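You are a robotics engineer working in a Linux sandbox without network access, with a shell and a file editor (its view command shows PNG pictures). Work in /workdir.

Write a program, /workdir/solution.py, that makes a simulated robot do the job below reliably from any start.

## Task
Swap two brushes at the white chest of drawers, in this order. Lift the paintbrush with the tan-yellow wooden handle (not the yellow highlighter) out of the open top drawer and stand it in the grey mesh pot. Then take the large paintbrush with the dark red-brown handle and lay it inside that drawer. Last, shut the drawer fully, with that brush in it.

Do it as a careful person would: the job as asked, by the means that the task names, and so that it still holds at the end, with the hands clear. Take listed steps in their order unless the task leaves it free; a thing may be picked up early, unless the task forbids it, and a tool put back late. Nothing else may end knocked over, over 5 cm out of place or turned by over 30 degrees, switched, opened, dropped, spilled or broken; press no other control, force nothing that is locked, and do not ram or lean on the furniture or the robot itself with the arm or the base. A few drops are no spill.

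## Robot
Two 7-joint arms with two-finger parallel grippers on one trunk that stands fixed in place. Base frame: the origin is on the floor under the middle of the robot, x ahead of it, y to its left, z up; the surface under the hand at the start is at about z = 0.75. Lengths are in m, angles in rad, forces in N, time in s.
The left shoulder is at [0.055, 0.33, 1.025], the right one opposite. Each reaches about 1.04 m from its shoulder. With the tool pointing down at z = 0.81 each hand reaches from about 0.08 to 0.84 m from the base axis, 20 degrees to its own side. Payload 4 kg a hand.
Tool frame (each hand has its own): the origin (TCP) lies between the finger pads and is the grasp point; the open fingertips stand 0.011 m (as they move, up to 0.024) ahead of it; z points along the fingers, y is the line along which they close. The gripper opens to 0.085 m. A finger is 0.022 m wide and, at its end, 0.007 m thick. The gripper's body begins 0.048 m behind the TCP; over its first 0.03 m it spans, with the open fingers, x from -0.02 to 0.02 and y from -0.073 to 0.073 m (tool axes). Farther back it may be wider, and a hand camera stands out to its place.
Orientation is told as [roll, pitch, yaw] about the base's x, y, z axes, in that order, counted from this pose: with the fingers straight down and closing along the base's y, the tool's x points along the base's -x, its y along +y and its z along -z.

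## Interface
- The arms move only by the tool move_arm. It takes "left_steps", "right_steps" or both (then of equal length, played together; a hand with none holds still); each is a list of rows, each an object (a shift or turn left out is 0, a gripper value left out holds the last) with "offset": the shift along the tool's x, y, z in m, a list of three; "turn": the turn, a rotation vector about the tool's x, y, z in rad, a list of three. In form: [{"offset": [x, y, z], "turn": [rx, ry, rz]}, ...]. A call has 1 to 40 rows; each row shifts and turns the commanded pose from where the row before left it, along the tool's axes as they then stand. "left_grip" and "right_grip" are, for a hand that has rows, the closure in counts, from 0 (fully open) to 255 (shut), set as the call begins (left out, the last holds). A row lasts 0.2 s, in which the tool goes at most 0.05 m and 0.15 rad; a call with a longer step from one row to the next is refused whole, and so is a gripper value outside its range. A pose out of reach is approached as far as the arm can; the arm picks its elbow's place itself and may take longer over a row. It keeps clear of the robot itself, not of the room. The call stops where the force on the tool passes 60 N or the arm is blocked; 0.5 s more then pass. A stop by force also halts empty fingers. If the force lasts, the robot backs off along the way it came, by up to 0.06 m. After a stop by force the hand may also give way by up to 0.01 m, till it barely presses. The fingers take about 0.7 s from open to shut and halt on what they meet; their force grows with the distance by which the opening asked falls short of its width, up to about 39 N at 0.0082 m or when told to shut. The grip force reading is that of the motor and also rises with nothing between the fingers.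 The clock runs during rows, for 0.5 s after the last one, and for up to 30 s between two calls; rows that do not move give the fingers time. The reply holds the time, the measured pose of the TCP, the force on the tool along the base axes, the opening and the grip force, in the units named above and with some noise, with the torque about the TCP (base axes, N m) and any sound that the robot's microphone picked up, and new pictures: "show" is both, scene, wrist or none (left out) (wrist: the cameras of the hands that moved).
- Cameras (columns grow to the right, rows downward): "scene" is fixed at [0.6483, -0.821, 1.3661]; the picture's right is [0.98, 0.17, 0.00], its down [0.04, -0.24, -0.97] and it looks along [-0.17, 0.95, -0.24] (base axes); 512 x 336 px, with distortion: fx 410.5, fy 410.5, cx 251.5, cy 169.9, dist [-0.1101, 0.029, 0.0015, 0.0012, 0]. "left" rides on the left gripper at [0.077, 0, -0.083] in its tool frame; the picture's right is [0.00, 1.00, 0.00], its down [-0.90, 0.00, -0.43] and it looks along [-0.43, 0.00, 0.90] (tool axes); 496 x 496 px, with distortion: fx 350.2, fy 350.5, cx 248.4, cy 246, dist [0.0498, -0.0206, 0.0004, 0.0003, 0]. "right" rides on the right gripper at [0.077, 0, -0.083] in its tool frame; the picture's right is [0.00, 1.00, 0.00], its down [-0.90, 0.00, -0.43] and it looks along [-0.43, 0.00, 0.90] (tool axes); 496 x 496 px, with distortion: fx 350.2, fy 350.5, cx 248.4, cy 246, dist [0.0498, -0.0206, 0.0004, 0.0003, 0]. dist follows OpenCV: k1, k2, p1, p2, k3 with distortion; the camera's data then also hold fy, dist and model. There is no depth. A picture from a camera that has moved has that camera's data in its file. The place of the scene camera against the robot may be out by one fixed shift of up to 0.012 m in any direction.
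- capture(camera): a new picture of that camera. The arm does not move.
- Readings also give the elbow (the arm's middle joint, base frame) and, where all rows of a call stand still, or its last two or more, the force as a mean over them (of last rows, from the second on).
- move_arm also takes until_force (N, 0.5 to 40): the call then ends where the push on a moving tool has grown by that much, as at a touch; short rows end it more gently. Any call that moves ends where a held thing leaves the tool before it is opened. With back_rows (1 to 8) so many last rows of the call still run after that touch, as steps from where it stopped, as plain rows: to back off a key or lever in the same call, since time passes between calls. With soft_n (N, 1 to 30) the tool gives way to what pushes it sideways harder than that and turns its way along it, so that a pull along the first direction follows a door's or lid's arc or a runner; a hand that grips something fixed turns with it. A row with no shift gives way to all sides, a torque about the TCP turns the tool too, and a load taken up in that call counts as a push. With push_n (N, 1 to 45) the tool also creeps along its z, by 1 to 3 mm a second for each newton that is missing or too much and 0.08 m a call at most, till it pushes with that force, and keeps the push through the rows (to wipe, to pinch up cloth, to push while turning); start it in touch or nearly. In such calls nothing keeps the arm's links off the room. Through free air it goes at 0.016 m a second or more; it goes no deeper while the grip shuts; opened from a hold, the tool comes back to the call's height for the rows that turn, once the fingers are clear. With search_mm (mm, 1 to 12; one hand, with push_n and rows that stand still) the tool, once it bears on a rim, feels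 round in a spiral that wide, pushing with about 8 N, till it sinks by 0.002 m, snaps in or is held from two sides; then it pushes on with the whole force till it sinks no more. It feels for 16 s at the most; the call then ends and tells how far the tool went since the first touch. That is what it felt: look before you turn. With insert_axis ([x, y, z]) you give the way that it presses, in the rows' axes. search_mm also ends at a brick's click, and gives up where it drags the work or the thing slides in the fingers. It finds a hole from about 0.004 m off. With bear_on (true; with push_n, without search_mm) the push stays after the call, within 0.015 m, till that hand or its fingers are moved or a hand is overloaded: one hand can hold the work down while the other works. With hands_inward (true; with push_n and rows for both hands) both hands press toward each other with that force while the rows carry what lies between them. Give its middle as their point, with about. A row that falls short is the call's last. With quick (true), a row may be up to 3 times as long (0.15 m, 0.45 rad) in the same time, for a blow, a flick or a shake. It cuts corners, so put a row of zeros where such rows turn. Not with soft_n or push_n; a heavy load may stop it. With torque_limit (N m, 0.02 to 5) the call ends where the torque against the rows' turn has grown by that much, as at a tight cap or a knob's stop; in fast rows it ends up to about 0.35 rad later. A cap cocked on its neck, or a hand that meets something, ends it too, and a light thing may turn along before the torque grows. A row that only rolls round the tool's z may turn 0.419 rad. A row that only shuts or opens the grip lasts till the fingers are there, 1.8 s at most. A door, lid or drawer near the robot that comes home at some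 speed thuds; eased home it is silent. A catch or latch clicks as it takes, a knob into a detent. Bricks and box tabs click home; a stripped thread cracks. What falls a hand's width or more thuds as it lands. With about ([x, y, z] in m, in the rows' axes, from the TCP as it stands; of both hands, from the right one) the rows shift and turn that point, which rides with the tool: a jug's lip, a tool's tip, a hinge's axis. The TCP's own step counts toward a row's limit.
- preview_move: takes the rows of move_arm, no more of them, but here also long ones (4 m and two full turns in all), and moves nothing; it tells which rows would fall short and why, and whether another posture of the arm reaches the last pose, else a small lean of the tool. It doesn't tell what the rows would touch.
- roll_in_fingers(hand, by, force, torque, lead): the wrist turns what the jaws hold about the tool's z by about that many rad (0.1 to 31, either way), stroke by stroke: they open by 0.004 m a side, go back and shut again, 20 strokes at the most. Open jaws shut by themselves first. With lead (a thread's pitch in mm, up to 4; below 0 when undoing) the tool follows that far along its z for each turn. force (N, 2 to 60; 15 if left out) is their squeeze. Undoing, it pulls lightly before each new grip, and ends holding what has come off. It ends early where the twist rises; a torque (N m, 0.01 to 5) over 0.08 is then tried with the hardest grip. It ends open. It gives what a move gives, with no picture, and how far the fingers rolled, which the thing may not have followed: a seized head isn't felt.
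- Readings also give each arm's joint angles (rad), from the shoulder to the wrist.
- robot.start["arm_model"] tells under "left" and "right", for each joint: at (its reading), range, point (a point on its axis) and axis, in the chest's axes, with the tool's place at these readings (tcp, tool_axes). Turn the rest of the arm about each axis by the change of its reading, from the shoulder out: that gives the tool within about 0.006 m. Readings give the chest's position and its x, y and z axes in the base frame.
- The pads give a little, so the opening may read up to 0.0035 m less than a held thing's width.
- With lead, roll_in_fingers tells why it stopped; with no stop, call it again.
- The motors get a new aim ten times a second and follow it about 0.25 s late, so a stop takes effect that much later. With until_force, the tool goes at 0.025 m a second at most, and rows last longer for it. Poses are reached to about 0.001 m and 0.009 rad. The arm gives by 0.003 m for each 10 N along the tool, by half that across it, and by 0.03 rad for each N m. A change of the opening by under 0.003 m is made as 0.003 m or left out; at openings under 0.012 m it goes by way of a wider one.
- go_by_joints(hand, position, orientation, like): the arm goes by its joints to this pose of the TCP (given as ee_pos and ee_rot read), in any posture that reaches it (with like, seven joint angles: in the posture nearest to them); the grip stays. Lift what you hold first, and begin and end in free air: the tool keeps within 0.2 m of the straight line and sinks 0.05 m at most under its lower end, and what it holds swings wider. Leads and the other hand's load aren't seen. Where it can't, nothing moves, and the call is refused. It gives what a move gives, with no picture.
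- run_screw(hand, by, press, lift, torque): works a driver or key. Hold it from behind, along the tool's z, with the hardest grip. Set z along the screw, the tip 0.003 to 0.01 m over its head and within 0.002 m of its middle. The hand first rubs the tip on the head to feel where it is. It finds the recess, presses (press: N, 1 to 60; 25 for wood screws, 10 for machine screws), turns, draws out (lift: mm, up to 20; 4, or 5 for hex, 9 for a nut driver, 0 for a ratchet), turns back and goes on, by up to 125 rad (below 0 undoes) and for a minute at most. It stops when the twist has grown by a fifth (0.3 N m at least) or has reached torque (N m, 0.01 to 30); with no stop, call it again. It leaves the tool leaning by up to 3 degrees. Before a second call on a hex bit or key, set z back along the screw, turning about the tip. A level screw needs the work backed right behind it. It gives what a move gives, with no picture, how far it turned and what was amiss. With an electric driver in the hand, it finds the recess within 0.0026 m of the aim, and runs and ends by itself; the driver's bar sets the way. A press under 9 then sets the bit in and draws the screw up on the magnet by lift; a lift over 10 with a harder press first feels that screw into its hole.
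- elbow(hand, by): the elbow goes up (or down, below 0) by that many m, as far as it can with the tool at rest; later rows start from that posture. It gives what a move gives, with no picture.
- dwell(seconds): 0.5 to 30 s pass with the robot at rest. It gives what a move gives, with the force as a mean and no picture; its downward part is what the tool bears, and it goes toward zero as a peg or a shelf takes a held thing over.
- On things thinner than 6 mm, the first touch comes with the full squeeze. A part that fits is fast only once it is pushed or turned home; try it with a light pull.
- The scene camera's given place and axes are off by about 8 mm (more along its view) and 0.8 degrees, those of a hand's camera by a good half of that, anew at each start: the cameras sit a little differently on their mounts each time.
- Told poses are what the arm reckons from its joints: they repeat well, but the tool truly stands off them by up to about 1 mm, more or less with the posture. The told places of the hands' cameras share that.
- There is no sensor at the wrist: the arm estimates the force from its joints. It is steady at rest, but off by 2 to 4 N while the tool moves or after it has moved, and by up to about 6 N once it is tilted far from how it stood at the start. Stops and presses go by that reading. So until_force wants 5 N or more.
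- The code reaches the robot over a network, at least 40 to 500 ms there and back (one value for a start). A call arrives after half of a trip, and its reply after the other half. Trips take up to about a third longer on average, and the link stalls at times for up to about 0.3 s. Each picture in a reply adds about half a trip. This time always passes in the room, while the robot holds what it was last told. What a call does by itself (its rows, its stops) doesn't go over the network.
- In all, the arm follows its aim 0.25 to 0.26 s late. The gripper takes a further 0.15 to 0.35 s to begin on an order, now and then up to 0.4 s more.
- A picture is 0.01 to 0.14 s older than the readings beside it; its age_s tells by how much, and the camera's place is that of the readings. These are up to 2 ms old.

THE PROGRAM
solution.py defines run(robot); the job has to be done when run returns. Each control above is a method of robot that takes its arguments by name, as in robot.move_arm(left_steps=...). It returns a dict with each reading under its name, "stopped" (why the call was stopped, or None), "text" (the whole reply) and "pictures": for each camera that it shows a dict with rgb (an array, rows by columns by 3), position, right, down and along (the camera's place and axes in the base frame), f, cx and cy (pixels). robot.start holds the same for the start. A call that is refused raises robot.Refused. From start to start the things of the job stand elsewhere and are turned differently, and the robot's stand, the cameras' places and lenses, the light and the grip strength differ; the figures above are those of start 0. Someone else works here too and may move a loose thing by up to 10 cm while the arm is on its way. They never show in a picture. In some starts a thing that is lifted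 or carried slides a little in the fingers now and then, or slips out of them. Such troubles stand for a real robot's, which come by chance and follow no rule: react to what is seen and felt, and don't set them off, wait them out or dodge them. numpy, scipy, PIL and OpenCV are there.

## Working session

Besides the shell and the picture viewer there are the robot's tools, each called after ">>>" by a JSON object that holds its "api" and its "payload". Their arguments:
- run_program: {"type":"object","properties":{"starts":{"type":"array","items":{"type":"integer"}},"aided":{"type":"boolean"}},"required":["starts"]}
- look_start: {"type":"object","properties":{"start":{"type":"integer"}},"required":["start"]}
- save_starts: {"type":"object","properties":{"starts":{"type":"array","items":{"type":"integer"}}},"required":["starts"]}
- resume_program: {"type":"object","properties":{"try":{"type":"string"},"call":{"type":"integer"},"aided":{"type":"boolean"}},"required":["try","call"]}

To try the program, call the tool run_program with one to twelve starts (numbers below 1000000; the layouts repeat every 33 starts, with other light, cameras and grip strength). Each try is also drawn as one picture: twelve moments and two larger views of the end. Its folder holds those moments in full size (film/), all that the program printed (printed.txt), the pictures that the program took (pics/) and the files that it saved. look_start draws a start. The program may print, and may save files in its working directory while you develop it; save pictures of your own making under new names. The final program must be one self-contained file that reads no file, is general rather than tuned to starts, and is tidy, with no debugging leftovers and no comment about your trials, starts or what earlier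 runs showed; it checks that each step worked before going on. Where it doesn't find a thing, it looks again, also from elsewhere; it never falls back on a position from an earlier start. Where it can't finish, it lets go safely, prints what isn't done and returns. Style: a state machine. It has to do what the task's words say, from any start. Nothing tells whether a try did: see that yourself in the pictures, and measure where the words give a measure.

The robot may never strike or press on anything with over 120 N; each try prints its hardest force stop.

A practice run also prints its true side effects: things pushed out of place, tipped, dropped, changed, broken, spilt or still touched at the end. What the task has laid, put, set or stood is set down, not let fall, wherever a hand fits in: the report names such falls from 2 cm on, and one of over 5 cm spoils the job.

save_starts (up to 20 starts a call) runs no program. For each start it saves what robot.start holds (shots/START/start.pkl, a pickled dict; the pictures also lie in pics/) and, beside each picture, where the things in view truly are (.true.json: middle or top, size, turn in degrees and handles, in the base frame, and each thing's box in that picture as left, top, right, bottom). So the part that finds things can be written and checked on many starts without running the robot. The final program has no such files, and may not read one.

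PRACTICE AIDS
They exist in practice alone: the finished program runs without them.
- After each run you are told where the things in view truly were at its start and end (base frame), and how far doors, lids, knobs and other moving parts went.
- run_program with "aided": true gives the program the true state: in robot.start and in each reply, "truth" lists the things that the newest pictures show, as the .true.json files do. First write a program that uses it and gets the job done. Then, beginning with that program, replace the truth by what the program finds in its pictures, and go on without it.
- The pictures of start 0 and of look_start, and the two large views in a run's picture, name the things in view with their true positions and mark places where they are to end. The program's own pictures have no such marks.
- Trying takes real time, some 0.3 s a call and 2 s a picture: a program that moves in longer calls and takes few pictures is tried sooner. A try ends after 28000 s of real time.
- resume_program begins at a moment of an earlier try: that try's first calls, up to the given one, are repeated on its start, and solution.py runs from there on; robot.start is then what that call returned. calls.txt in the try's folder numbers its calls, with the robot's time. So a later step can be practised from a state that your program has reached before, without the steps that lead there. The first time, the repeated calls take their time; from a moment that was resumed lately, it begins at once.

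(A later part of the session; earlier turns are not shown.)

```bash
cd /workdir && cat src/b_vision.py
```

```text
# ---------------------------------------------------------------- pictures

CAMERA_ON_TOOL = Pose(np.array([0.077, 0.0, -0.083]),
                      np.array([[0.0, -0.9025, -0.4307], [1.0, 0.0, 0.0], [0.0, -0.4307, 0.9025]]))


def sample(image, pixels):
    return map_coordinates(image, [pixels[..., 1], pixels[..., 0]], order=1, mode="nearest")


def mount_pose(error):
    """A camera's true pose in its told frame, from three shifts and a roll."""
    return Pose(error[:3], Rotation.from_rotvec([0.0, 0.0, error[3]]).as_matrix())


class View:
    """A picture of a hand's camera, with the error of its mount taken out."""

    def __init__(self, picture, opening, mount_error):
        told = Pose(np.asarray(picture["position"], float),
                    np.column_stack([picture["right"], picture["down"], picture["along"]]))
        self.mount = mount_pose(mount_error)
        self.camera = Pose(told.world(self.mount.position), told.axes @ self.mount.axes)
        self.focal = np.array([picture["f"], picture.get("fy", picture["f"])])
        self.centre = np.array([picture["cx"], picture["cy"]])
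        self.distortion = np.asarray(picture.get("dist", np.zeros(5)), float)
        self.log_rgb = cv2.GaussianBlur(np.log(picture["rgb"].astype(np.float32) + 6), (0, 0), 0.6)
        self.open_area = self.area_beside_fingers(opening)

    def pixels(self, local):
        """Pixel places of points given in the camera's frame."""
        depth = np.maximum(local[..., 2:], 1e-3)
        x, y = np.moveaxis(np.clip(local[..., :2] / depth, -1.2, 1.2), -1, 0)
        k1, k2, p1, p2, k3 = self.distortion
        r2 = x * x + y * y
        radial = 1 + r2 * (k1 + r2 * (k2 + r2 * k3))
        column = x * radial + 2 * p1 * x * y + p2 * (r2 + 2 * x * x)
        row = y * radial + 2 * p2 * x * y + p1 * (r2 + 2 * y * y)
        return np.stack([column, row], -1) * self.focal + self.centre

    def area_beside_fingers(self, opening):
        area = np.ones(self.log_rgb.shape[:2], np.uint8)
        area[-24:] = 0
        inner, tip = opening / 2 - 0.0008, fingertip(opening) + 0.001
        outline = [(0.012, inner, tip), (-0.013, inner, tip), (0.012, inner + 0.015, tip),
                   (0.02, inner + 0.045, tip - 0.04), (0.02, 0.08, -0.07),
                   (-0.013, inner, -0.06), (0.012, inner, -0.06)]
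        for side in (-1, 1):
            corners = self.mount.local(CAMERA_ON_TOOL.local(np.array(outline) * [1, side, 1]))
            cv2.fillConvexPoly(area, cv2.convexHull(self.pixels(corners).astype(np.int32)), 0)
        return cv2.erode(area, np.ones((5, 5), np.uint8), borderValue=0)

    def read(self, points):
        """Log colours at a grid of points, and which of the points are in sight."""
        local = self.camera.local(points)
        pixels = self.pixels(local).astype(np.float32)
        colours = cv2.remap(self.log_rgb, pixels, None, cv2.INTER_LINEAR,
                            borderMode=cv2.BORDER_REPLICATE)
        seen = cv2.remap(self.open_area, pixels, None, cv2.INTER_NEAREST) > 0
        return colours, seen & (local[..., 2] > 0.02)


def measure_mount(pictures, opening):
    """The mount error that lays the pads' known edges on those seen with open fingers."""
    views = [View(picture, opening, np.zeros(4)) for picture in pictures]
    light = np.mean([view.log_rgb.mean(2) for view in views], 0)
    inner, tip = opening / 2, 0.0105
    edges = [((0.010, inner + 0.002, -0.022), (0.010, inner + 0.002, 0.008), (0, 1, 0), 12),
             ((-0.012, inner, -0.022), (-0.012, inner, 0.008), (-1, 0, 0), 12),
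             ((-0.007, inner, tip), (0.007, inner, tip), (0, 0, 1), 10),
             ((0.010, inner + 0.0005, tip), (0.010, inner + 0.003, tip), (0, 0, 1), 5)]
    points, normals = [], []
    for (first, last, lighter, count), side in itertools.product(edges, (-1, 1)):
        line = np.linspace(first, last, count) * [1, side, 1]
        start, end, beside = views[0].pixels(CAMERA_ON_TOOL.local(
            [line[0], line[-1], line[0] + 0.001 * np.array(lighter) * [1, side, 1]]))
        normal = unit((end - start)[::-1] * [-1, 1])
        points.append(CAMERA_ON_TOOL.local(line))
        normals.append(np.tile(normal * np.sign(normal @ (beside - start)), (count, 1)))
    points, normals = np.vstack(points), np.vstack(normals)

    def contrast(image, local, reach, gain):
        pixels = views[0].pixels(local)
        step = sample(image, pixels + reach * normals) - sample(image, pixels - reach * normals)
        return np.tanh(gain * step).mean(-1)

    across, along = np.arange(-0.012, 0.0121, 0.00075), np.arange(-0.018, 0.0181, 0.0015)
    shifts = np.array(list(itertools.product(across, across, along)))
    blurred = cv2.GaussianBlur(light, (0, 0), 1.4)
    shift = shifts[contrast(blurred, points - shifts[:, None], 2.5, 4.0).argmax()]
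    fits = []
    for roll in (-0.015, 0.0, 0.015):
        guess = np.append(shift, roll)
        simplex = np.vstack([guess, guess + np.diag([5e-4, 5e-4, 1e-3, 5e-3])])
        fits.append(minimize(lambda error: -contrast(light, mount_pose(error).local(points), 1.2, 1.5),
                             guess, method="Nelder-Mead",
                             options={"initial_simplex": simplex, "xatol": 2e-5, "fatol": 1e-5}))
    best = min(fits, key=lambda fit: fit.fun)
    return best.x if -best.fun > 0.3 else None


def edge_profile(view, points):
    """For each row of a grid, how clearly a straight edge runs along it (0 to 1)."""
    colours, seen = view.read(points)
    step = np.gradient(cv2.blur(colours.mean(2), (5, 1)), axis=0) * seen
    return np.abs(np.tanh(step / 0.04).sum(1)) / np.maximum(seen.sum(1), 0.4 * seen.shape[1])


def fit_chest(views, height=None):
    """The chest, of this height if given, whose long edges best match those in the views; or None."""
    drop, reach, pitch = 0.4, (-0.2, 0.8), 0.0015

    def profile(view, yaw):
        plane = Pose(view.camera.position - drop * UP, turn(UP, yaw))
        return edge_profile(view, grid(plane, reach, (-0.25, 0.25), pitch)[:, ::2])

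    def sharpest(yaws):
        return max(yaws, key=lambda yaw: sum((profile(view, yaw) ** 3).sum() for view in views))

    yaw = sharpest(sharpest(np.arange(-40, 40.1, 1.0)) + np.arange(-0.8, 0.81, 0.2))
    axes = turn(UP, yaw)
    lowest_eye = min(view.camera.position[2] for view in views)
    us = np.arange(0.1, 1.1, 0.001)
    zs = np.arange(0.55, lowest_eye - 0.15, 0.001) if height is None else np.array([height])
    top, front = 0.0, 0.0
    for view in views:
        strength, eye = profile(view, yaw), view.camera.position @ axes

        def evidence(u, w):
            offset = (us[:, None] + u - eye[0]) * drop / (eye[2] - zs - w)
            return np.interp(offset, np.arange(*reach, pitch), strength, 0.0, 0.0)

        top = top + evidence(0, -TOP_THICKNESS) + 0.5 * evidence(0, 0)
        front = front + evidence(FRONT_THICKNESS, FRONT_TOP_W) + evidence(0, FRONT_TOP_W)
        front = front + 0.5 * evidence(0, FRONT_BOTTOM_W) * (us[:, None] > eye[0])
    scores = {}
    for gap in range(120, 400):
        total = top[gap:] + front[:-gap]
        i, k = np.unravel_index(total.argmax(), total.shape)
        scores[gap * 0.001, us[i + gap], zs[k]] = total[i, k]
    gap, u, z = max(scores, key=scores.get)
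    if height is None and scores[gap, u, z] < 1.1 * len(views):
        return None
    v = np.mean([view.camera.position @ axes[:, 1] for view in views])
    return centre_chest(Chest(Pose(axes @ [u, v, z], axes), gap + FRONT_SHUT_U), views)


def centre_chest(chest, views):
    """Shift the chest sideways till its knobs and the ends of its long edges fit."""
    span, pitch = (-0.8, 0.8), 0.002
    shifts, vs = np.arange(-0.33, 0.33, pitch), np.arange(*span, pitch)
    score = np.zeros_like(shifts)
    knob_u = chest.outer_u - KNOB_AHEAD
    for view in views:
        colours, seen = view.read(chest.sheet((knob_u - 0.012, knob_u + 0.012), span, KNOB_W, pitch))
        busy = np.tanh(np.abs(np.gradient(colours.mean(2), axis=1)) / 0.1).mean(0) * seen.all(0)
        busy = np.convolve(busy, np.hanning(21) / 10, "same")
        score += np.interp(shifts - KNOB_V, vs, busy) + np.interp(shifts + KNOB_V, vs, busy)
        for u, w, half_width in ((chest.inner_u, FRONT_TOP_W, FRONT_HALF_WIDTH),
                                 (0.0, -TOP_THICKNESS, TOP_HALF_WIDTH)):
            colours, seen = view.read(chest.sheet((u - 0.006, u + 0.007), span, w, pitch))
            edge = np.tanh(np.abs(np.diff(colours.mean(2), axis=0)).max(0) / 0.05)
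            length = np.cumsum((edge - 0.6) * seen.all(0)) * pitch
            score += 3 * (np.interp(shifts + half_width, vs, length)
                          - np.interp(shifts - half_width, vs, length))
    return replace(chest, frame=chest.frame.shifted(shifts[score.argmax()] * chest.frame.axes[:, 1]))


def tint(colours, white):
    """Hue in degrees, saturation and log brightness of log colours, against white."""
    red, green, blue = np.moveaxis(colours - white, -1, 0)
    return (np.degrees(np.arctan2(red - green, green - blue)),
            np.hypot(red - green, green - blue), (red + green + blue) / 3)


def ramp(value, low, high):
    return np.clip((value - low) / (high - low), 0, 1)


def handle_likeness(kind, colours, white):
    """How much each colour is that of the brush's handle (0 to 1)."""
    hue, saturation, brightness = tint(colours, white)
    return (np.interp(hue, kind.hues, HUE_LIKENESS)
            * ramp(saturation, 0.45 * kind.saturation, kind.saturation)
            * ramp(brightness, kind.lightest, kind.lightest - 0.3)).astype(np.float32)


def find_brush(view, kind, sheet, hidden):
    """The brush that lies in the plane of a grid of points, or None.

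    hidden(points) tells which points of the plane are out of sight.
    """
    colours, seen = view.read(sheet)
    seen &= ~hidden(sheet)
    if seen.sum() < 500:
        return None
    white = np.median(colours[seen], axis=0)
    pitch = np.linalg.norm(sheet[1, 0] - sheet[0, 0])
    normal = unit(np.cross(sheet[1, 0] - sheet[0, 0], sheet[0, 1] - sheet[0, 0]))
    likeness = cv2.GaussianBlur(handle_likeness(kind, colours, white) * seen, (0, 0), 0.001 / pitch)
    broad = cv2.getStructuringElement(cv2.MORPH_ELLIPSE, (2 * int(0.011 / pitch) + 1,) * 2)
    narrow = cv2.morphologyEx(likeness, cv2.MORPH_TOPHAT, broad)
    points, weights = sheet[narrow > 0.25], narrow[narrow > 0.25]
    for _ in range(4):
        if len(points) < 20:
            return None
        middle, direction, members = strongest_line(points, weights, normal, kind.handle)
        brush = match_along(view, kind, middle, direction, normal, white, hidden)
        if brush is not None:
            return brush
        points, weights = points[~members], weights[~members]
    return None


def strongest_line(points, weights, normal, length):
    """Middle, direction and members of the heaviest narrow strip among coplanar points."""
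    first = unit(np.cross(normal, np.eye(3)[np.abs(normal).argmin()]))
    best = (-1.0, None)
    for angle in range(0, 180, 2):
        along = turn(normal, angle) @ first
        places = np.column_stack([points @ along / 0.01, points @ np.cross(normal, along) / 0.002])
        cells = (places - places.min(0)).astype(int)
        votes = np.zeros(cells.max(0) + 1, np.float32)
        np.add.at(votes, tuple(cells.T), weights)
        votes = cv2.boxFilter(votes, -1, (5, 2 * int(length / 0.02) + 1), normalize=False,
                              borderType=cv2.BORDER_CONSTANT)
        if votes.max() > best[0]:
            peak = np.unravel_index(votes.argmax(), votes.shape)
            best = (votes.max(), (np.abs(cells - peak) <= [length / 0.02, 2]).all(1))
    members = best[1]
    for _ in range(3):
        middle = np.average(points[members], axis=0, weights=weights[members])
        offsets = points - middle
        spread = (offsets[members] * weights[members, None]).T @ offsets[members]
        direction = np.linalg.eigh(spread)[1][:, -1]
        members = ((np.abs(offsets @ np.cross(normal, direction)) < 0.008)
                   & (np.abs(offsets @ direction) < 0.6 * length))
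    return middle, direction, members | best[1]


def match_along(view, kind, middle, direction, normal, white, hidden):
    """Slide the pattern of handle, ferrule and bristles along a line; None if it fits nowhere."""
    places, feet = np.arange(-0.25, 0.25, 0.001), np.arange(-0.2, 0.2, 0.001)
    offsets = [-0.013, -0.008, -0.002, -0.001, 0.0, 0.001, 0.002, 0.008, 0.013]
    strip = middle + places[:, None, None] * direction + np.outer(offsets, np.cross(normal, direction))
    colours, seen = view.read(strip)
    seen = (seen & ~hidden(strip))[:, 2:7].all(1)
    likeness, brightness = handle_likeness(kind, colours, white), colours.mean(2)
    wood = np.sort(likeness[:, 2:7], axis=1)[:, -3:].mean(1)
    dark = ramp(brightness[:, [0, 1, 7, 8]].max(1) - brightness[:, 3:6].mean(1), 0.2, 0.6)
    head = kind.handle + kind.ferrule
    best = (-np.inf, None, None)
    for sign in (-1, 1):
        run = sign * (places - feet[:, None])
        handle = seen & (run > 0) & (run < kind.handle)
        bare = seen & (((run > -0.02) & (run <= 0)) | ((run >= kind.handle) & (run < head)))
        bristles = seen & (run > head + 0.002) & (run < kind.length - 0.007)
        score = handle @ (wood - 0.3) - bare @ (wood - 0.3) + bristles @ (dark - 0.5)
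        k = score.argmax()
        if score[k] > best[0]:
            best = (score[k], Brush(kind, middle + feet[k] * direction, sign * direction),
                    (handle[k], bare[k], bristles[k]))
    _, brush, (handle, bare, bristles) = best
    if handle.sum() < 50 or bare.sum() < 6:
        return None
    core, beside = wood[handle].mean(), likeness[handle].mean(0)
    if bristles.sum() >= 8:
        shaped = dark[bristles].mean() > 0.3 and beside[[1, 7]].min() < 0.5 * core
    else:
        shaped = beside[[1, 7]].max() < 0.4 * core
    return brush if shaped and core > 0.7 and wood[bare].mean() < 0.6 * core else None


def find_brush_near(view, expected, chest):
    """The brush at or near the place where it is expected, or None."""
    across = unit(np.cross(UP, expected.direction))
    plane = Pose(expected.middle, np.column_stack([expected.direction, across,
                                                   np.cross(expected.direction, across)]))
    return find_brush(view, expected.kind, grid(plane, (-0.2, 0.2), (-0.12, 0.12), 0.001),
                      partial(chest.hides, view.camera.position))


def find_held_brush(view, kind, hand):
    """The brush between the fingers of a hand in view, in that hand's frame; or None."""
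    def behind_fingers(points):
        local = hand.local(points)
        return (np.abs(local[..., 0]) < 0.02) & (local[..., 2] < 0.032)

    plane = Pose(hand.position, hand.axes @ turn([1, 0, 0], 90))
    brush = find_brush(view, kind, grid(plane, (-0.21, 0.21), (-0.13, 0.17), 0.001), behind_fingers)
    if brush is None:
        return None
    load = brush.seen_from(hand)
    return load if load.distance_to(np.array([0.0, 0.0, 0.012])) < 0.02 else None


def parallax(brush, first_eye, second_eye):
    """The angle between two eyes, round the brush's axis."""
    first, second = (unit(np.cross(eye - brush.foot, brush.direction)) for eye in (first_eye, second_eye))
    return np.degrees(np.arccos(np.clip(first @ second, -1, 1)))


def triangulate(sightings):
    """The brush in space, from two pairs of an eye and the brush as it appears on a plane."""
    kind = sightings[0][1].kind
    normals = [unit(np.cross(brush.foot - eye, brush.direction)) for eye, brush in sightings]
    direction = unit(np.cross(*normals))
    direction *= np.sign(direction @ sightings[0][1].direction)
    middles = []
    for (eye, brush), (other_eye, _), normal in zip(sightings, sightings[::-1], normals[::-1]):
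        ray = brush.at(kind.handle / 2) - eye
        middles.append(eye + ray * ((other_eye - eye) @ normal) / (ray @ normal))
    if np.linalg.norm(middles[0] - middles[1]) > 0.02:
        return None
    return Brush(kind, np.mean(middles, 0) - kind.handle / 2 * direction, direction)


def find_standing_brush(views, kind, pot):
    """The brush that stands on the pot's bottom and leans on its rim, or None."""
    around = np.array([heading(angle) for angle in range(0, 360, 6)])
    feet = pot + POT_BOTTOM * UP + np.vstack([radius * around[::2] for radius in (0.034, 0.022, 0.01)])
    rests = pot + POT_HEIGHT * UP + (POT_RADIUS - BRUSH_RADIUS - 0.002) * around
    feet, rests = np.repeat(feet, len(rests), 0), np.tile(rests, (len(feet), 1))
    directions = (rests - feet) / np.linalg.norm(rests - feet, axis=1, keepdims=True)
    points = feet[:, None] + np.linspace(0.04, kind.handle - 0.004, 24)[:, None] * directions[:, None]
    shares = []
    for view in views:
        colours, seen = view.read(points)
        surroundings = view.read(pot + 0.07 * around[None])[0][0]
        likeness = handle_likeness(replace(kind, saturation=0.2), colours, np.median(surroundings, 0))
        shares.append((likeness * seen).mean(1))
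    best = np.sum(shares, 0).argmax()
    return Brush(kind, feet[best], directions[best]) if np.array(shares)[:, best].min() > 0.45 else None


class Clutter:
    """Where things lie on a level white surface, told by their local contrast."""

    def __init__(self, view, sheet, hidden):
        colours, seen = view.read(sheet)
        self.origin = sheet[0, 0]
        self.steps = np.array([sheet[0, 1] - sheet[0, 0], sheet[1, 0] - sheet[0, 0]])
        self.pitch = np.linalg.norm(self.steps[0])
        levels = np.clip(colours * 45, 0, 255).astype(np.uint8)
        ground = cv2.medianBlur(levels, 2 * int(0.025 / self.pitch) + 1) / 45
        _, saturation, brightness = tint(cv2.GaussianBlur(colours, (0, 0), 1.0), ground)
        self.map = np.maximum(ramp(saturation, 0.07, 0.2), ramp(np.abs(brightness), 0.12, 0.4))
        self.map[~seen | hidden(sheet)] = 0.3

    def at(self, points, blur):
        cells = (points - self.origin) @ self.steps.T / self.pitch ** 2
        return sample(cv2.GaussianBlur(self.map, (0, 0), blur / self.pitch), cells)


def find_pot(view, chest, near=None):
    """The middle of the pot's foot on the chest's top, from its outline; or None."""
    arc, wall = np.radians(np.linspace(-72, 72, 14)), np.linspace(0.012, POT_HEIGHT - 0.012, 7)
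    angles = np.concatenate([arc, np.pi + 1.15 * arc, np.repeat([-1.42, 1.42], 7)])
    heights = np.concatenate([np.zeros(14), np.full(14, POT_HEIGHT), wall, wall])

    def outline(centres, reach):
        """Contrast along the base's near arc, the rim's far arc and the two walls."""
        to_eye = view.camera.position - centres
        around = np.arctan2(to_eye[:, 1:2], to_eye[:, 0:1]) + angles
        spokes = np.stack([np.cos(around), np.sin(around), np.zeros_like(around)], -1)
        axis = centres[:, None] + np.outer(heights, UP)
        inner, inner_seen = view.read(axis + (POT_RADIUS - reach) * spokes)
        outer, outer_seen = view.read(axis + (POT_RADIUS + reach) * spokes)
        _, saturation, darker = tint(outer, inner)
        step = np.tanh(darker / 0.12) * ramp(saturation, 0.3, 0.15) * ramp(darker, 1.5, 1.1)
        step = np.where(heights > 0, np.maximum(step, -0.8 * step), step)   # sunlit mesh is light
        return (step * (inner_seen & outer_seen)).reshape(-1, 3, 14).mean(2)

    centres = chest.sheet((0.02, TOP_DEPTH - 0.02), (-TOP_HALF_WIDTH, TOP_HALF_WIDTH), 0.0, 0.0035)
    centres = centres.reshape(-1, 3)
    if near is not None:
        centres = centres[np.linalg.norm(centres - near, axis=1) < 0.15]
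    rough = centres[outline(centres, 0.004).sum(1).argmax()]
    centres = grid(Pose(rough, np.eye(3)), (-0.008, 0.008), (-0.008, 0.008), 0.0005).reshape(-1, 3)
    parts = outline(centres, 0.0025)
    best = parts.sum(1).argmax()
    return centres[best] if parts[best].min() > 0.35 and parts[best].mean() > 0.6 else None
```

```bash
cd /workdir && cat dev.py ed.py tt.sh L.py build.sh; ls; ls tries 2>/dev/null | tail -30
```

```text
# ======================= development harness (not part of the program)
import pickle, traceback, time as _time
np.set_printoptions(precision=1, suppress=True, linewidth=200)
_real_print = print
_T = open("trace.txt", "w")
def tr(*a): _real_print(*a, file=_T, flush=True)
def print(*a):
    tr("!!", *a)
    if not a[0].startswith("Could"): _real_print(*a)
_LOG, _TRUTH, _CTX = [], {}, {"state": "", "t": 0.0, "job": None, "prev": 0, "seq": [], "drops": 0}
_RNG = np.random.default_rng()
_DROP, _MOST_DROPS = {("stand", "tan"): 0.55}, 1
_NAME = {TAN: "mop paintbrush", RED: "large round paintbrush"}
class _Proxy:
    def __init__(s, r): s._r = r; s.start = r.start; s.Refused = r.Refused; s._truth(r.start)
    def _truth(s, rep):
        for t in rep.get("truth", []) or []:
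            old = _TRUTH.get(t["name"])
            if old and "centre" in t and "drawer" not in t["name"] and np.linalg.norm(np.subtract(t["centre"], old["centre"])) > 0.004:
                job = _CTX["job"]
                if not (job and job.load is not None and t["name"] == _NAME[job.kind]):
                    tr("   MOVED", t["name"], old["centre"], "->", t["centre"], t.get("yaw"), t.get("tilt"))
            _TRUTH[t["name"]] = t
    def capture(s, camera):
        rep = s._r.capture(camera=camera); s._truth(rep); job = _CTX["job"]
        hand = getattr(job, camera)
        _LOG.append(dict(tag=f"{len(_LOG)}{_CTX['state'][:4]}", cam=camera, picture=rep["pictures"][camera], opening=hand.opening, mount=hand.mount_error.copy(),
                         left=(job.left.pose.position, job.left.pose.axes), truth=rep.get("truth"), kind=job.kind.name,
                         chest=job.room and (job.chest.frame.position, job.chest.frame.axes, job.chest.opening)))
        tr("   pic", _LOG[-1]["tag"], camera)
        return rep
    def preview_move(s, **k):
        rep = s._r.preview_move(**k); _CTX["prev"] += 1
        txt = rep["text"]
        if txt != "every row is in reach": tr("   preview", txt[:140])
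        return rep
    def _moved(s, what, hand, rep):
        _CTX["t"] = rep["t"]
        tr(f"   {rep['t']:.0f} {hand[0]} {what} ->", np.array(rep[hand + "_ee_pos"]) * 1000, np.degrees(rep[hand + "_ee_rot"]).round(), "op %.4f" % rep[hand + "_opening"], "F", np.array(rep[hand + "_force"]),
           "J", np.array(rep[hand + "_joint angles"]), "E", np.array(rep[hand + "_elbow"]) * 100, str(rep["stopped"] or "")[:70], rep.get("heard") or "")
        return rep
    def move_arm(s, **k):
        hand = "left" if "left_steps" in k else "right"
        job = _CTX["job"]; rows = k[hand + "_steps"]
        if hand == "left" and job.load is not None and len(rows) > 5 and _CTX["drops"] < _MOST_DROPS and _RNG.random() < _DROP.get((_CTX["state"], job.kind.name[:3]), 0):
            _CTX["drops"] += 1; n = int(_RNG.integers(1, len(rows) - 2))
            rep = s._r.move_arm(**{**k, "left_steps": rows[:n]})
            if not rep["stopped"]:
                rep = s._r.move_arm(left_steps=rows[n:n + 3], left_grip=170); rep = dict(s._r.move_arm(left_steps=[{}], left_grip=255))
                rep["stopped"] = "FORCED: the held thing left the tool"
            return s._moved("FORCED DROP", hand, rep)
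        return s._moved(f"{len(k[hand + '_steps'])}r" + "".join(f" {a}={b}" for a, b in k.items() if "steps" not in a), hand, s._r.move_arm(**k))
    def go_by_joints(s, **k): return s._moved("joints", k["hand"], s._r.go_by_joints(**k))
    def __getattr__(s, n): return getattr(s._r, n)
def _err(b):
    t = _TRUTH.get(_NAME[b.kind])
    return f"mid {b.middle * 1000} dir {bearing(b.direction):.1f}/{np.degrees(np.arcsin(b.direction[2])):.1f}" + (f" ERR {(b.middle - t['centre']) * 1000} true {t.get('yaw')}/{t.get('tilt')}" if t else "")
def _wrap(name, show):
    f = globals()[name]
    def g(*a, **k):
        r = f(*a, **k); tr("     ", name, "None" if r is None else show(r, *a)); return r
    globals()[name] = g
_wrap("find_brush_near", lambda r, *a: _err(r))
_wrap("triangulate", lambda r, *a: _err(r))
_wrap("find_standing_brush", lambda r, *a: _err(r))
_wrap("find_held_brush", lambda r, v, k, h: f"hold {-r.foot @ r.direction * 1000:.1f} z {r.at(-r.foot[0] / r.direction[0])[2] * 1000:.1f} rot {np.degrees(np.arcsin(r.direction[2])):.1f} " + _err(r.carried_to(h)))
_wrap("find_pot", lambda r, *a: f"{r * 1000}" + (f" ERR {(r + [0, 0, .049] - _TRUTH['brush pot']['centre']) * 1000}" if "brush pot" in _TRUTH else ""))
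_wrap("measure_mount", lambda r, *a: r * 1000)
def _chest_err(c, *a):
    t = _TRUTH.get("top supply chest drawer")
    return f"{c.frame.position * 1000} yaw {c.yaw:.1f} open {c.opening:.3f}" + (f" ERR {(c.frame.position - [t['handles'][0][0] + 0.312, t['centre'][1], 0.95]) * 1000}" if t and t.get("handles") else "")
_wrap("fit_chest", _chest_err)
def _method(name, show=None):
    f = getattr(Job, name)
    def g(self, *a, **k):
        if show is None:
            _CTX["state"] = name; _CTX["seq"].append(name[:4]); tr(f"== {name} {self.kind.name} t={_CTX['t']:.0f}")
        t0 = _time.process_time(); r = f(self, *a, **k)
        if show: tr("     ", name, "None" if r is None else show(self, r), "cpu %.1f" % (_time.process_time() - t0))
        return r
    setattr(Job, name, g)
for _s in State:
    if _s is not State.END: _method(_s.name.lower())
_method("plan_pinch", lambda s, r: f"{r[0].hold*1000:.0f} side {r[0].side} lean {r[0].lean} roll {r[0].roll} skew {r[0].skew} route {len(r[2])}")
_method("plan_retake", lambda s, r: f"route {len(r[2])}")
_method("plan_lay", lambda s, r: _err(s.load.carried_to(r[0])).split("ERR")[0])
_method("plan_stand", lambda s, r: f"route {len(r[1])}")
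_method("lower", lambda s, r: f"short {r * 1000:.1f}")
_method("push", lambda s, r: f"click {r} opening {s.opening_at_fingertips() * 1000:.1f}")
def run(robot):
    try:
        job = _CTX["job"] = Job(_Proxy(robot)); job.run()
    except Exception:
        tr(traceback.format_exc()); _real_print(traceback.format_exc()[-600:])
    finally:
        _real_print(" ".join(_CTX["seq"]), "| t=%.0f previews %d pics %d" % (_CTX["t"], _CTX["prev"], len(_LOG)))
        pickle.dump((robot.start, _LOG), open("log.pkl", "wb"))
A,B,C,D='src/a_head.py','src/b_vision.py','src/c_motion.py','src/d_job.py'
def sub(path, old, new):
    s=open(path).read(); assert s.count(old)==1,(path,old[:60],s.count(old)); open(path,'w').write(s.replace(old,new))
def between(path, a, b, new):
    s=open(path).read(); i=s.index(a); j=s.index(b,i) if b else len(s); open(path,'w').write(s[:i]+new+s[j:])
#!/bin/bash
# tt.sh RUN [regex]: compact trace
grep -a "${2:-^==\|^!!\|MOVED\|FORCED\|plan_\|lower\|triang\|left the tool\|blocked\|60 N}" runs/$1/trace.txt | sed 's/ F \[.*E \[[^]]*\]//; s/stopped in row [0-9]* (left hand): //; s/; the comman.*//; s/  */ /g' | cut -c1-125
import pickle,sys,json,time,glob
exec(open('src/a_head.py').read()+open('src/b_vision.py').read()+open('src/c_motion.py').read())
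np.set_printoptions(precision=1,suppress=True,linewidth=170)
def load(run):
    start,log=pickle.load(open(f'runs/{run}/log.pkl','rb'))
    M={h:[e['mount'] for e in log if e['cam']==h][-1] if any(e['cam']==h for e in log) else np.zeros(4) for h in('left','right')}
    for e in log:
        e['view']=View(e['picture'],e['opening'],M[e['cam']]); e['T']={t['name']:t for t in e['truth'] or []}
        e['ch']=e['chest'] and Chest(Pose(*e['chest'][:2]),e['chest'][2])
    return start,log,M
def true_chest(start,log):
    for T in [{t['name']:t for t in start.get('truth',[])}]+[e['T'] for e in log]:
        t=T.get('top supply chest drawer')
        if t and t.get('handles'): return Chest(Pose(np.array([t['handles'][0][0]+0.312,t['centre'][1],0.95]),np.eye(3)),0.3)
def img(v):
    im=np.exp(v.log_rgb)[:,:,::-1]; im=im/np.percentile(im,98)*255; return np.clip(im,0,255).astype(np.uint8).copy()
def pj(v,P): return v.pixels(v.camera.local(P))
def mont(ims,cols,path='v/a.png'):
    ims=list(ims)
    while len(ims)%cols: ims.append(ims[0]*0)
    cv2.imwrite(path,np.vstack([np.hstack(ims[i:i+cols]) for i in range(0,len(ims),cols)]))
if __name__=='__main__':
    start,log,M=load(sys.argv[1]); ims=[]
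    for i in sys.argv[3:]:
        e=log[int(i)]; im=img(e['view']); cv2.putText(im,e['tag'],(5,20),0,0.7,(0,0,255),2); ims.append(im)
    mont(ims,int(sys.argv[2]))
#!/bin/bash
cd /workdir
cat src/a_head.py src/b_vision.py src/c_motion.py src/d_job.py > core.py
if [ "$1" = dev ]; then cat core.py dev.py > solution.py; else cp core.py solution.py; fi
python -m pyflakes core.py 2>/dev/null; python -c "import ast;ast.parse(open('solution.py').read())"; wc -l solution.py
L.py
build.sh
cal.py
col.py
core.py
dbg.py
dev.py
ed.py
exp
feat.py
geo.py
m2.py
mont.py
mounts.pkl
pics
pot.pkl
potv.py
runs
shots
solution.py
src
start0
t1.py
t2.py
t3.py
t4.py
tab.py
tt.sh
tv.py
tv2.py
v
vis.py
vl.py
```

```bash
cd /workdir && ls runs; ./tt.sh 008_start13 | cut -c1-150 | head -90
```

```text
002_start0
003_start1
004_start0
004_start1
005_start0
006_start1
006_start10
006_start11
006_start12
006_start2
006_start3
006_start4
006_start5
006_start6
006_start7
006_start8
006_start9
007_start10
007_start3
007_start6
007_start9
008_start13
008_start14
008_start15
008_start16
008_start17
008_start18
== survey tan brush t=0
 lower short 1.3 cpu 0.0
== find tan brush t=30
 triangulate mid [505.9 232. 774.5] dir -2.6/0.9 ERR [-4.1 -2. -0.5] true -2.0/1
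== pick tan brush t=42
 plan_pinch 135 side 1 lean 0 roll 0 skew 0 route 1 cpu 0.1
 MOVED mop paintbrush [0.51, 0.234, 0.775] -> [0.481, 0.224, 0.775] -2.0 1
!! Could not pick the brush up: it has moved.
== recover tan brush t=48
== find tan brush t=51
 triangulate mid [477.4 222.8 773.6] dir -2.9/0.9 ERR [-3.6 -1.2 -1.4] true -2.0/1
== pick tan brush t=58
 plan_pinch 135 side 1 lean 0 roll 0 skew 0 route 1 cpu 0.1
 lower short 0.0 cpu 0.0
 73 l 18r -> [517.8 221.5 840.2] [ 0. 0. -3.] op 0.0000 the held thing left the tool
!! Could not pick the brush up: the held thing left the tool
== recover tan brush t=73
!! The tan brush has slipped out of the fingers.
== find tan brush t=77
 triangulate mid [476.1 223.9 774.6] dir -1.6/0.7 ERR [-3.9 -2.1 -0.4] true -1.0/1
== pick tan brush t=84
 plan_pinch 135 side 1 lean 0 roll 0 skew 0 route 1 cpu 0.1
 lower short 0.1 cpu 0.0
== inspect tan brush t=104
== stand tan brush t=108
 plan_stand route 1 cpu 0.0
 112 l FORCED DROP -> [ 661.6 173.7 1145.4] [ -1. -42. -12.] op 0.0000 FORCED: the held thing left the tool 
!! Could not stand the brush in the pot: FORCED: the held thing left the tool.
== recover tan brush t=112
!! The tan brush has slipped out of the fingers.
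== review tan brush t=115
 MOVED mop paintbrush [0.442, 0.232, 1.012] -> [0.37, 0.161, 0.775] -89.0 108
 MOVED spare yellow ochre paint pan [0.442, 0.19, 0.774] -> [0.422, 0.189, 0.774] 17.0 0
== find tan brush t=123
 MOVED spare ultramarine paint pan [0.409, 0.19, 0.774] -> [0.396, 0.205, 0.774] -91.0 0
 MOVED spare violet paint pan [0.475, 0.19, 0.774] -> [0.401, 0.249, 0.774] -25.0 0
 triangulate mid [370.1 164.5 775.9] dir -89.5/0.9 ERR [0.1 3.5 0.9] true -89.0/108
== pick tan brush t=130
 plan_pinch 140 side -1 lean -50 roll -7 skew -40 route 1 cpu 4.1
 lower short 18.9 cpu 0.0
!! Could not pick the brush up: a finger came down on something.
== recover tan brush t=148
== review tan brush t=157
== find tan brush t=167
 triangulate mid [370.3 164. 777.8] dir -89.5/0.4 ERR [0.3 3. 2.8] true -89.0/108
== pick tan brush t=175
 plan_pinch 125 side -1 lean -50 roll -7 skew -40 route 1 cpu 5.4
 lower short 19.1 cpu 0.0
!! Could not pick the brush up: a finger came down on something.
== recover tan brush t=194
== review tan brush t=199
== find tan brush t=209
 triangulate mid [370.5 163.8 779.9] dir -89.4/1.7 ERR [0.5 2.8 4.9] true -89.0/108
== pick tan brush t=218
 plan_pinch 155 side -1 lean -40 roll -7 skew -40 route 1 cpu 4.4
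!! Could not pick the brush up: it does not show under the fingers.
== recover tan brush t=231
== review tan brush t=235
== find tan brush t=244
 triangulate mid [369.7 164.7 775.3] dir -89.6/1.0 ERR [-0.3 3.7 0.3] true -89.0/108
== pick tan brush t=252
 plan_pinch 125 side -1 lean -50 roll -7 skew -40 route 1 cpu 7.2
 lower short 8.6 cpu 0.0
!! Could not pick the brush up: a finger came down on something.
== recover tan brush t=276
== review tan brush t=280
== find tan brush t=290
 triangulate mid [369. 164.1 778.2] dir -89.4/1.4 ERR [0. 3.1 3.2] true -89.0/108
== pick tan brush t=297
 plan_pinch 155 side -1 lean -50 roll -7 skew -40 route 1 cpu 8.1
!! Could not pick the brush up: it does not show under the fingers.
== recover tan brush t=316
== review tan brush t=325
== find tan brush t=334
 triangulate mid [368.8 164.2 777.5] dir -89.5/1.1 ERR [-0.2 3.2 2.5] true -89.0/108
== pick tan brush t=342
 plan_pinch 125 side -1 lean -50 roll -7 skew -40 route 1 cpu 9.9
 lower short 19.9 cpu 0.0
!! Could not pick the brush up: a finger came down on something.
== recover tan brush t=367
== review tan brush t=371
== find tan brush t=381
 triangulate mid [368.3 163.7 775.1] dir -89.5/0.7 ERR [-0.7 2.7 0.1] true -89.0/108
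== pick tan brush t=390
 plan_pinch 155 side -1 lean -50 roll -7 skew -40 route 1 cpu 10.1
!! Could not pick the brush up: it does not show under the fingers.
== recover tan brush t=411
== review tan brush t=415
== find tan brush t=424
 triangulate mid [368.9 164. 776.9] dir -89.4/0.9 ERR [-0.1 3. 1.9] true -89.0/108
```

```bash
cd /workdir && ls runs/008_start15; ./tt.sh 008_start15 | head -60; cat runs/008_start15/printed.txt
```

```text
calls.txt
film
film.png
log.pkl
pics
printed.txt
solution.py
trace.txt
== survey tan brush t=0
 lower short -3.9 cpu 0.0
== find tan brush t=36
 triangulate mid [508.7 234. 776.1] dir -1.8/1.9 ERR [-1.3 0. 1.1] true -2.0/1
== pick tan brush t=49
 plan_pinch 135 side 1 lean 0 roll 0 skew 0 route 1 cpu 0.1
 lower short 0.2 cpu 0.0
== inspect tan brush t=69
== stand tan brush t=73
 plan_stand route 1 cpu 0.0
 78 l FORCED DROP -> [ 575.7 207.6 1086.6] [ -1. -21. -11.] op 0.0000 FORCED: the held thing left the tool 
!! Could not stand the brush in the pot: FORCED: the held thing left the tool.
== recover tan brush t=78
!! The tan brush has slipped out of the fingers.
== review tan brush t=80
 MOVED mop paintbrush [0.449, 0.24, 1.01] -> [0.603, 0.234, 0.775] -1.0 144
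== find tan brush t=89
 triangulate mid [601.5 233.5 775.7] dir -0.5/2.1 ERR [-1.5 -0.5 0.7] true -1.0/144
== pick tan brush t=97
 plan_pinch 135 side 1 lean 32 roll 0 skew 0 route 1 cpu 0.5
 lower short -0.0 cpu 0.0
 118 l 17r -> [596.5 233. 994.1] [ 1. -32. -1.] op 0.0000 the held thing left the tool; the comma 
!! Could not pick the brush up: the held thing left the tool
== recover tan brush t=118
!! The tan brush has slipped out of the fingers.
== review tan brush t=119
 MOVED mop paintbrush [0.603, 0.234, 0.775] -> [0.555, 0.224, 0.775] 4.0 179
== find tan brush t=128
 triangulate mid [553.9 223.8 772.8] dir 4.5/1.1 ERR [-1.1 -0.2 -2.2] true 4.0/179
== pick tan brush t=136
 plan_pinch 121 side 1 lean 8 roll 0 skew 0 route 1 cpu 0.2
 lower short -0.1 cpu 0.0
== inspect tan brush t=157
== stand tan brush t=162
 plan_stand route 1 cpu 0.0
 plan_stand route 1 cpu 0.0
 plan_stand route 1 cpu 0.0
 lower short 0.1 cpu 0.0
== review tan brush t=189
 MOVED mop paintbrush [0.786, 0.151, 1.049] -> [0.788, 0.148, 1.037] -17.0 124
== find red-brown brush t=199
 triangulate mid [676.4 48.7 955.9] dir -89.7/0.4 ERR [ 1.4 -0.3 0.9] true -90.0/1
== pick red-brown brush t=208
 plan_pinch 118 side -1 lean -8 roll 0 skew 0 route 1 cpu 0.1
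 MOVED large round paintbrush [0.675, 0.049, 0.955] -> [0.687, 0.107, 0.955] -90.0 1
!! Could not pick the brush up: it has moved.
== recover red-brown brush t=216
== find red-brown brush t=217
 triangulate mid [689.9 106.8 954.1] dir -88.9/0.2 ERR [ 2.9 -0.2 -0.9] true -90.0/1
== pick red-brown brush t=228
 plan_pinch 146 side -1 lean 0 roll 5 skew 0 route 1 cpu 0.2
 lower short -0.3 cpu 0.0
== inspect red-brown brush t=245
== lay red-brown brush t=253
 plan_lay mid [490.3 28. 778.5] dir 135.4/-0.0 cpu 0.3
 lower short 0.0 cpu 0.0
== find red-brown brush t=274
 MOVED large round paintbrush [0.516, 0.07, 1.011] -> [0.49, 0.029, 0.774] 136.0 1
 triangulate mid [492.6 27.8 773.2] dir 135.8/0.7 ERR [ 2.6 -1.2 -0.8] true 136.0/1
== review red-brown brush t=283
The tan brush has slipped out of the fingers.
The tan brush has slipped out of the fingers.
The job is done.
surv find pick insp stan reco revi find pick reco revi find pick insp stan revi find pick reco find pick insp lay find revi shut | t=334 previews 51 pics 46
```

```bash
cd /workdir && awk '/== stand tan brush t=162/,/== find red/' runs/008_start15/trace.txt | sed 's/ J \[.*E \[[^]]*\]//; s/  */ /g' | cut -c1-190; echo; for s in 14 16 18; do echo $s; ./tt.sh 008_start$s "FORCED DROP\|MOVED mop\|left the tool"; done
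```

```text
== stand tan brush t=162
 plan_stand route 1 cpu 0.0
 167 l 14r -> [ 778.2 147.5 1200.9] [ 0. -76. -15.] op 0.0112 F [-0.1 -1.7 -3.1] 
 171 r 8r -> [ 643.9 -25.8 1255. ] [ 0. -46. 55.] op 0.0853 F [-2.3 0.1 0.4] 
 pic 26stan right
 measure_mount [-1.7 0.2 -2. -0.3]
 find_held_brush hold 118.6 z 19.6 rot 7.0 mid [ 789. 144.9 1174.8] dir -14.4/69.3 ERR [-0. -0.1 0.8] true -14.0/110
 find_pot [769.9 156.5 950.1] ERR [4.9 6.5 0.1]
 plan_stand route 1 cpu 0.0
 173 l 1r -> [ 773.8 155.2 1198.1] [ -0. -77. -14.] op 0.0112 F [ 1.4 -1. 0. ] 
 preview right hand would fall short: row 1 (row 1: joint 7 at its end (1 is at the shoulder); short by 0.007 m and 0.017 rad; another posture of the
 174 r 2r -> [ 613.7 11.2 1228.4] [ 0. -50. 43.] op 0.0853 F [-1.5 -1.8 0.2] 
 pic 27stan right
 find_held_brush hold 118.9 z 18.9 rot 6.9 mid [ 784.5 152.7 1172.4] dir -13.7/70.0 ERR [-0.5 0.7 1.4] true -14.0/110
 find_pot [770.4 155. 950.1] ERR [5.4 5. 0.1]
 plan_stand route 1 cpu 0.0
 176 l 1r -> [ 775.1 154.6 1198.3] [ 0. -77. -14.] op 0.0112 F [ 1.5 0.3 -0.3] 
 182 l 28r until_force=7.0 -> [ 775.5 154.1 1086.1] [ 0. -77. -14.] op 0.0112 F [0.5 0.9 1.5] 
 184 l 8r until_force=7.0 -> [ 775.3 154.1 1075.4] [ 0. -77. -14.] op 0.0112 F [ 0.3 -0.4 0. ] 
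 lower short 0.1 cpu 0.0
 pic 28stan right
 find_pot [766.9 154. 950.1] ERR [1.9 4. 0.1]
 186 l 1r -> [ 775.3 154. 1075.8] [ 0. -77. -14.] op 0.0112 F [ 0.2 -0.5 0.2] 
 187 l 1r left_grip=165 -> [ 775.3 154.1 1075.6] [ -0. -77. -14.] op 0.0303 F [-0.1 -0.3 -0.8] 
 189 l 6r -> [ 700. 172.1 1093.6] [ -0. -77. -14.] op 0.0303 F [ 1.9 -1.2 0. ] 
== review tan brush t=189
 192 r 11r -> [ 369.1 -334. 1241. ] [ 0. -6. -0.] op 0.0853 F [-1.1 -1. -2.4] 
 193 l 1r left_grip=0 -> [ 700.3 171.6 1093.5] [ 0. -77. -13.] op 0.0853 F [ 1.2 0.3 -0.2] 
 196 l 9r -> [ 613.6 113.2 1195.3] [ -0. -40. 15.] op 0.0853 F [ 0.2 -0.7 -1.4] 
 MOVED mop paintbrush [0.786, 0.151, 1.049] -> [0.788, 0.148, 1.037] -17.0 124
 pic 29revi left
 find_pot [767. 150. 950.1] ERR [ 2. -0. 0.1]
 199 l 7r -> [ 623.7 216.3 1195.3] [ 0. -40. -25.] op 0.0853 F [ 0.1 -0.2 -0.3] 
 pic 30revi left
 find_pot [767. 148. 950.1] ERR [ 2. -2. 0.1]
 find_standing_brush mid [ 790.5 147. 1034.8] dir -15.2/54.9 ERR [ 2.5 -1. -2.2] true -17.0/124
== find red-brown brush t=199

14
 77 l FORCED DROP -> [ 594.2 149. 1099.8] [ -2. -26. -12.] op 0.0000 FORCED: the held thing left the tool 
!! Could not stand the brush in the pot: FORCED: the held thing left the tool.
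 MOVED mop paintbrush [0.443, 0.189, 1.011] -> [0.561, 0.142, 0.791] -32.0 11
 114 l 18r -> [468.6 189.6 897.3] [ -0. -8. -32.] op 0.0000 the held thing left the tool; the comma 
!! Could not pick the brush up: the held thing left the tool
 MOVED mop paintbrush [0.561, 0.142, 0.791] -> [0.554, 0.134, 0.79] -33.0 41
 MOVED mop paintbrush [0.787, 0.097, 1.048] -> [0.787, 0.094, 1.037] -20.0 66
16
 96 l FORCED DROP -> [ 777.1 197.3 1195.3] [ 0. -70. -11.] op 0.0000 FORCED: the held thing left the tool 
 MOVED mop paintbrush [0.777, 0.197, 1.176] -> [0.825, 0.148, 0.955] 31.0 36
 MOVED mop paintbrush [0.524, 0.09, 0.979] -> [0.49, 0.077, 0.775] -61.0 36
 MOVED mop paintbrush [0.782, 0.197, 1.051] -> [0.787, 0.196, 1.037] -11.0 61
18
 MOVED mop paintbrush [0.777, 0.137, 1.058] -> [0.788, 0.15, 1.037] -4.0 64
```

```bash
cd /workdir && grep -an "60 N\|blocked\|force on" runs/008_start13/trace.txt | sed 's/  */ /g' | cut -c1-260 | head; grep -an "stop" runs/008_start13/calls.txt | head -5; head -5 runs/008_start13/calls.txt
```

```text
19: 29 l 25r until_force=7.0 -> [656.9 222.1 975.3] [ 0. -0. -1.] op 0.0212 F [-1.1 0.8 0.9] J [-0.1 0.9 -0.6 0.9 0.5 1.5 2.7] E [ 37.4 35.6 130.4] stopped in row 11 (left hand): the force on the tool changed by as muc 
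67: 70 l 12r until_force=7.0 -> [516.4 221.7 794.3] [ 0. 0. -3.] op 0.0212 F [-0.9 1.6 0.6] J [-0.1 0.8 -0.6 1.7 0.6 0.8 2.5] E [ 35.1 37.1 132.6] stopped in row 12 (left hand): the force on the tool changed by as muc 
98: 98 l 12r until_force=7.0 -> [514.7 223.6 794.4] [ 0. -0. -1.] op 0.0212 F [-0.9 0.4 0.6] J [-0.1 0.8 -0.5 1.8 0.5 0.8 2.5] E [ 34.9 36.9 132.8] stopped in row 12 (left hand): the force on the tool changed by as muc 
157: 148 l 15r until_force=7.0 -> [399.5 149.5 806.9] [10. 49. 57.] op 0.0460 F [ 0.7 -1.2 0.9] J [-0.4 1.1 -0.8 1.6 0. 1.1 2. ] E [ 40.5 48.7 120.7] stopped in row 15 (left hand): the force on the tool changed by as muc 
205: 194 l 15r until_force=7.0 -> [399.6 162.9 808. ] [11. 50. 58.] op 0.0460 F [ 1.3 -2.5 0.3] J [-0.5 1.2 -0.8 1.6 0.1 1.2 2. ] E [ 40.1 50.4 119.9] stopped in row 15 (left hand): the force on the tool changed by as muc 
310: 276 l 14r until_force=7.0 -> [394.1 157.5 800.3] [11. 49. 58.] op 0.0472 F [ 1.3 -1.8 -1.3] J [-0.4 1.1 -0.8 1.6 0. 1.1 2. ] E [ 40.3 49.6 120.3] stopped in row 7 (left hand): the force on the tool changed by as much 
456: 367 l 15r until_force=7.0 -> [398.2 165.2 807.9] [11. 49. 58.] op 0.0464 F [ 0.7 -1.1 -1.9] J [-0.5 1.2 -0.9 1.6 0.1 1.2 2. ] E [ 40. 51.2 119.4] stopped in row 15 (left hand): the force on the tool changed by as muc 
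676: 462 l 15r until_force=7.0 -> [398.4 164.2 807.1] [11. 50. 57.] op 0.0467 F [ 0.4 -1.6 0.6] J [-0.4 1.1 -0.8 1.6 0. 1.2 2. ] E [ 40. 50.1 120.4] stopped in row 15 (left hand): the force on the tool changed by as muc 
807: 512 l 11r -> [393.4 200.8 906.5] [26. 48. 69.] op 0.0460 F [-1.1 -1.5 -1.1] J [-0.5 1. -0.8 1.5 -0. 1.5 1.9] E [ 37. 49.5 125.7] stopped in row 10 (left hand): the force on the tool passed its limit 
808:!! Could not pick the brush up: stopped in row 10 (left hand): the force on the tool passed its limit at 78 N (the readings are from after the stop); the commanded pose is now the measured one.
1 6.7 s go_by_joints
2 10.9 s go_by_joints
3 11.0 s capture
4 11.3 s preview_move
5 13.1 s move_arm
```

```bash
cd /workdir && tail -3 runs/008_start15/calls.txt; awk '$2>185 && $2<194' runs/008_start15/calls.txt; printf 'def run(robot):\n    print(robot.start["t"])\n' > solution.py
```

```text
216 327.3 s move_arm
217 331.4 s move_arm
218 333.5 s move_arm
129 185.5 s move_arm
130 186.8 s move_arm
131 188.7 s move_arm
132 191.6 s move_arm
133 193.1 s move_arm
134 193.3 s preview_move
```

>>> {"api": "resume_program", "payload": {"try": "008_start15", "call": 218}}

```text
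start 15: the program ran to its end; ended at 334 s after 0 calls; force stops 0; side effects: mop brush was dropped, not set down; picture: runs/009_start15/film.png
truly, at the start (base frame, m): mop paintbrush middle [0.51, 0.234, 0.775], turned -2.0 degrees; brush pot middle [0.765, 0.15, 0.999], turned -90.0 degrees; large round paintbrush middle [0.675, 0.049, 0.955], turned -90.0 degrees; top supply chest drawer inside top [0.539, 0.25, 0.769], turned -90.0 degrees; top supply chest drawer middle [0.478, 0.25, 0.81], slid to 0.3 (shut 0.0, open 0.343)
truly, at the end (base frame, m): mop paintbrush middle [0.788, 0.148, 1.037], turned -17.0 degrees; brush pot middle [0.765, 0.15, 0.999], turned -90.0 degrees; large round paintbrush middle [0.79, 0.029, 0.774], turned 136.0 degrees; top supply chest drawer middle [0.778, 0.25, 0.81], slid to -0.0 (shut 0.0, open 0.343); spare rose paint pan middle [0.71, 0.27, 0.955], turned -72.0 degrees; spare sap green paint pan middle [0.71, 0.31, 0.955], turned -82.0 degrees; spare lemon yellow paint pan middle [0.71, 0.35, 0.955], turned -92.0 degrees; spare cerulean paint pan middle [0.71, 0.39, 0.955], turned -102.0 degrees; spare scarlet paint pan middle [0.709, 0.16, 0.774], turned -87.0 degrees; spare ultramarine paint pan middle [0.709, 0.19, 0.774], turned -110.0 degrees; spare burnt sienna paint pan middle [0.742, 0.16, 0.774], turned -81.0 degrees; spare yellow ochre paint pan middle [0.742, 0.19, 0.774], turned -104.0 degrees; spare viridian paint pan middle [0.775, 0.16, 0.774], turned -75.0 degrees; spare violet paint pan middle [0.775, 0.19, 0.774], turned -98.0 degrees; pen middle [0.783, 0.306, 0.774], turned 4.0 degrees; old round paintbrush middle [0.81, 0.26, 0.773], turned 1.0 degrees
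truly, parts that move: top supply chest drawer slides from 0 (shut) to 343 (open) mm: 300 at the start, -0 to 300 on the way, -0 at the end
333.5
```

>>> {"api": "resume_program", "payload": {"try": "008_start15", "call": 131}}

```text
start 15: the program ran to its end; ended at 189 s after 0 calls; force stops 0; side effects: mop brush was dropped, not set down; picture: runs/010_start15/film.png
truly, at the start (base frame, m): mop paintbrush middle [0.51, 0.234, 0.775], turned -2.0 degrees; brush pot middle [0.765, 0.15, 0.999], turned -90.0 degrees; large round paintbrush middle [0.675, 0.049, 0.955], turned -90.0 degrees; top supply chest drawer inside top [0.539, 0.25, 0.769], turned -90.0 degrees; top supply chest drawer middle [0.478, 0.25, 0.81], slid to 0.3 (shut 0.0, open 0.343)
truly, at the end (base frame, m): mop paintbrush middle [0.788, 0.148, 1.037], turned -17.0 degrees; brush pot middle [0.765, 0.15, 0.999], turned -90.0 degrees; large round paintbrush middle [0.675, 0.049, 0.955], turned -90.0 degrees; top supply chest drawer inside top [0.539, 0.25, 0.769], turned -90.0 degrees; top supply chest drawer middle [0.478, 0.25, 0.81], slid to 0.3 (shut 0.0, open 0.343); spare rose paint pan middle [0.71, 0.27, 0.955], turned -72.0 degrees; spare sap green paint pan middle [0.71, 0.31, 0.955], turned -82.0 degrees; spare lemon yellow paint pan middle [0.71, 0.35, 0.955], turned -92.0 degrees; spare cerulean paint pan middle [0.71, 0.39, 0.955], turned -102.0 degrees; spare masking tape middle [0.65, 0.15, 0.782], turned -91.0 degrees; glue stick middle [0.99, 0.34, 0.998], turned -90.0 degrees; old round paintbrush middle [0.51, 0.26, 0.773], turned 1.0 degrees; spare viridian paint pan middle [0.475, 0.16, 0.774], turned -75.0 degrees; spare violet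 paint pan middle [0.475, 0.19, 0.774], turned -98.0 degrees; notebook middle [0.78, 0.53, 0.956], turned -96.0 degrees; spare burnt sienna paint pan middle [0.442, 0.16, 0.774], turned -81.0 degrees
truly, parts that move: top supply chest drawer slides from 0 (shut) to 343 (open) mm: 300 at the start, 300 to 300 on the way, 300 at the end
188.7
```

```bash
cd /workdir && awk '$2>108 && $2<122 || $2>150 && $2<163' runs/008_start15/calls.txt | tr '\n' ';'
```

```text
72 109.1 s move_arm;73 112.4 s move_arm;74 112.6 s capture;75 114.2 s move_arm;76 118.0 s move_arm;77 119.1 s move_arm;78 120.8 s move_arm;79 121.0 s preview_move;104 150.4 s move_arm;105 150.6 s capture;106 152.2 s move_arm;107 157.3 s move_arm;108 157.5 s preview_move;109 158.8 s move_arm;110 159.0 s preview_move;111 161.8 s move_arm;112 162.0 s capture;113 162.8 s preview_move;
```

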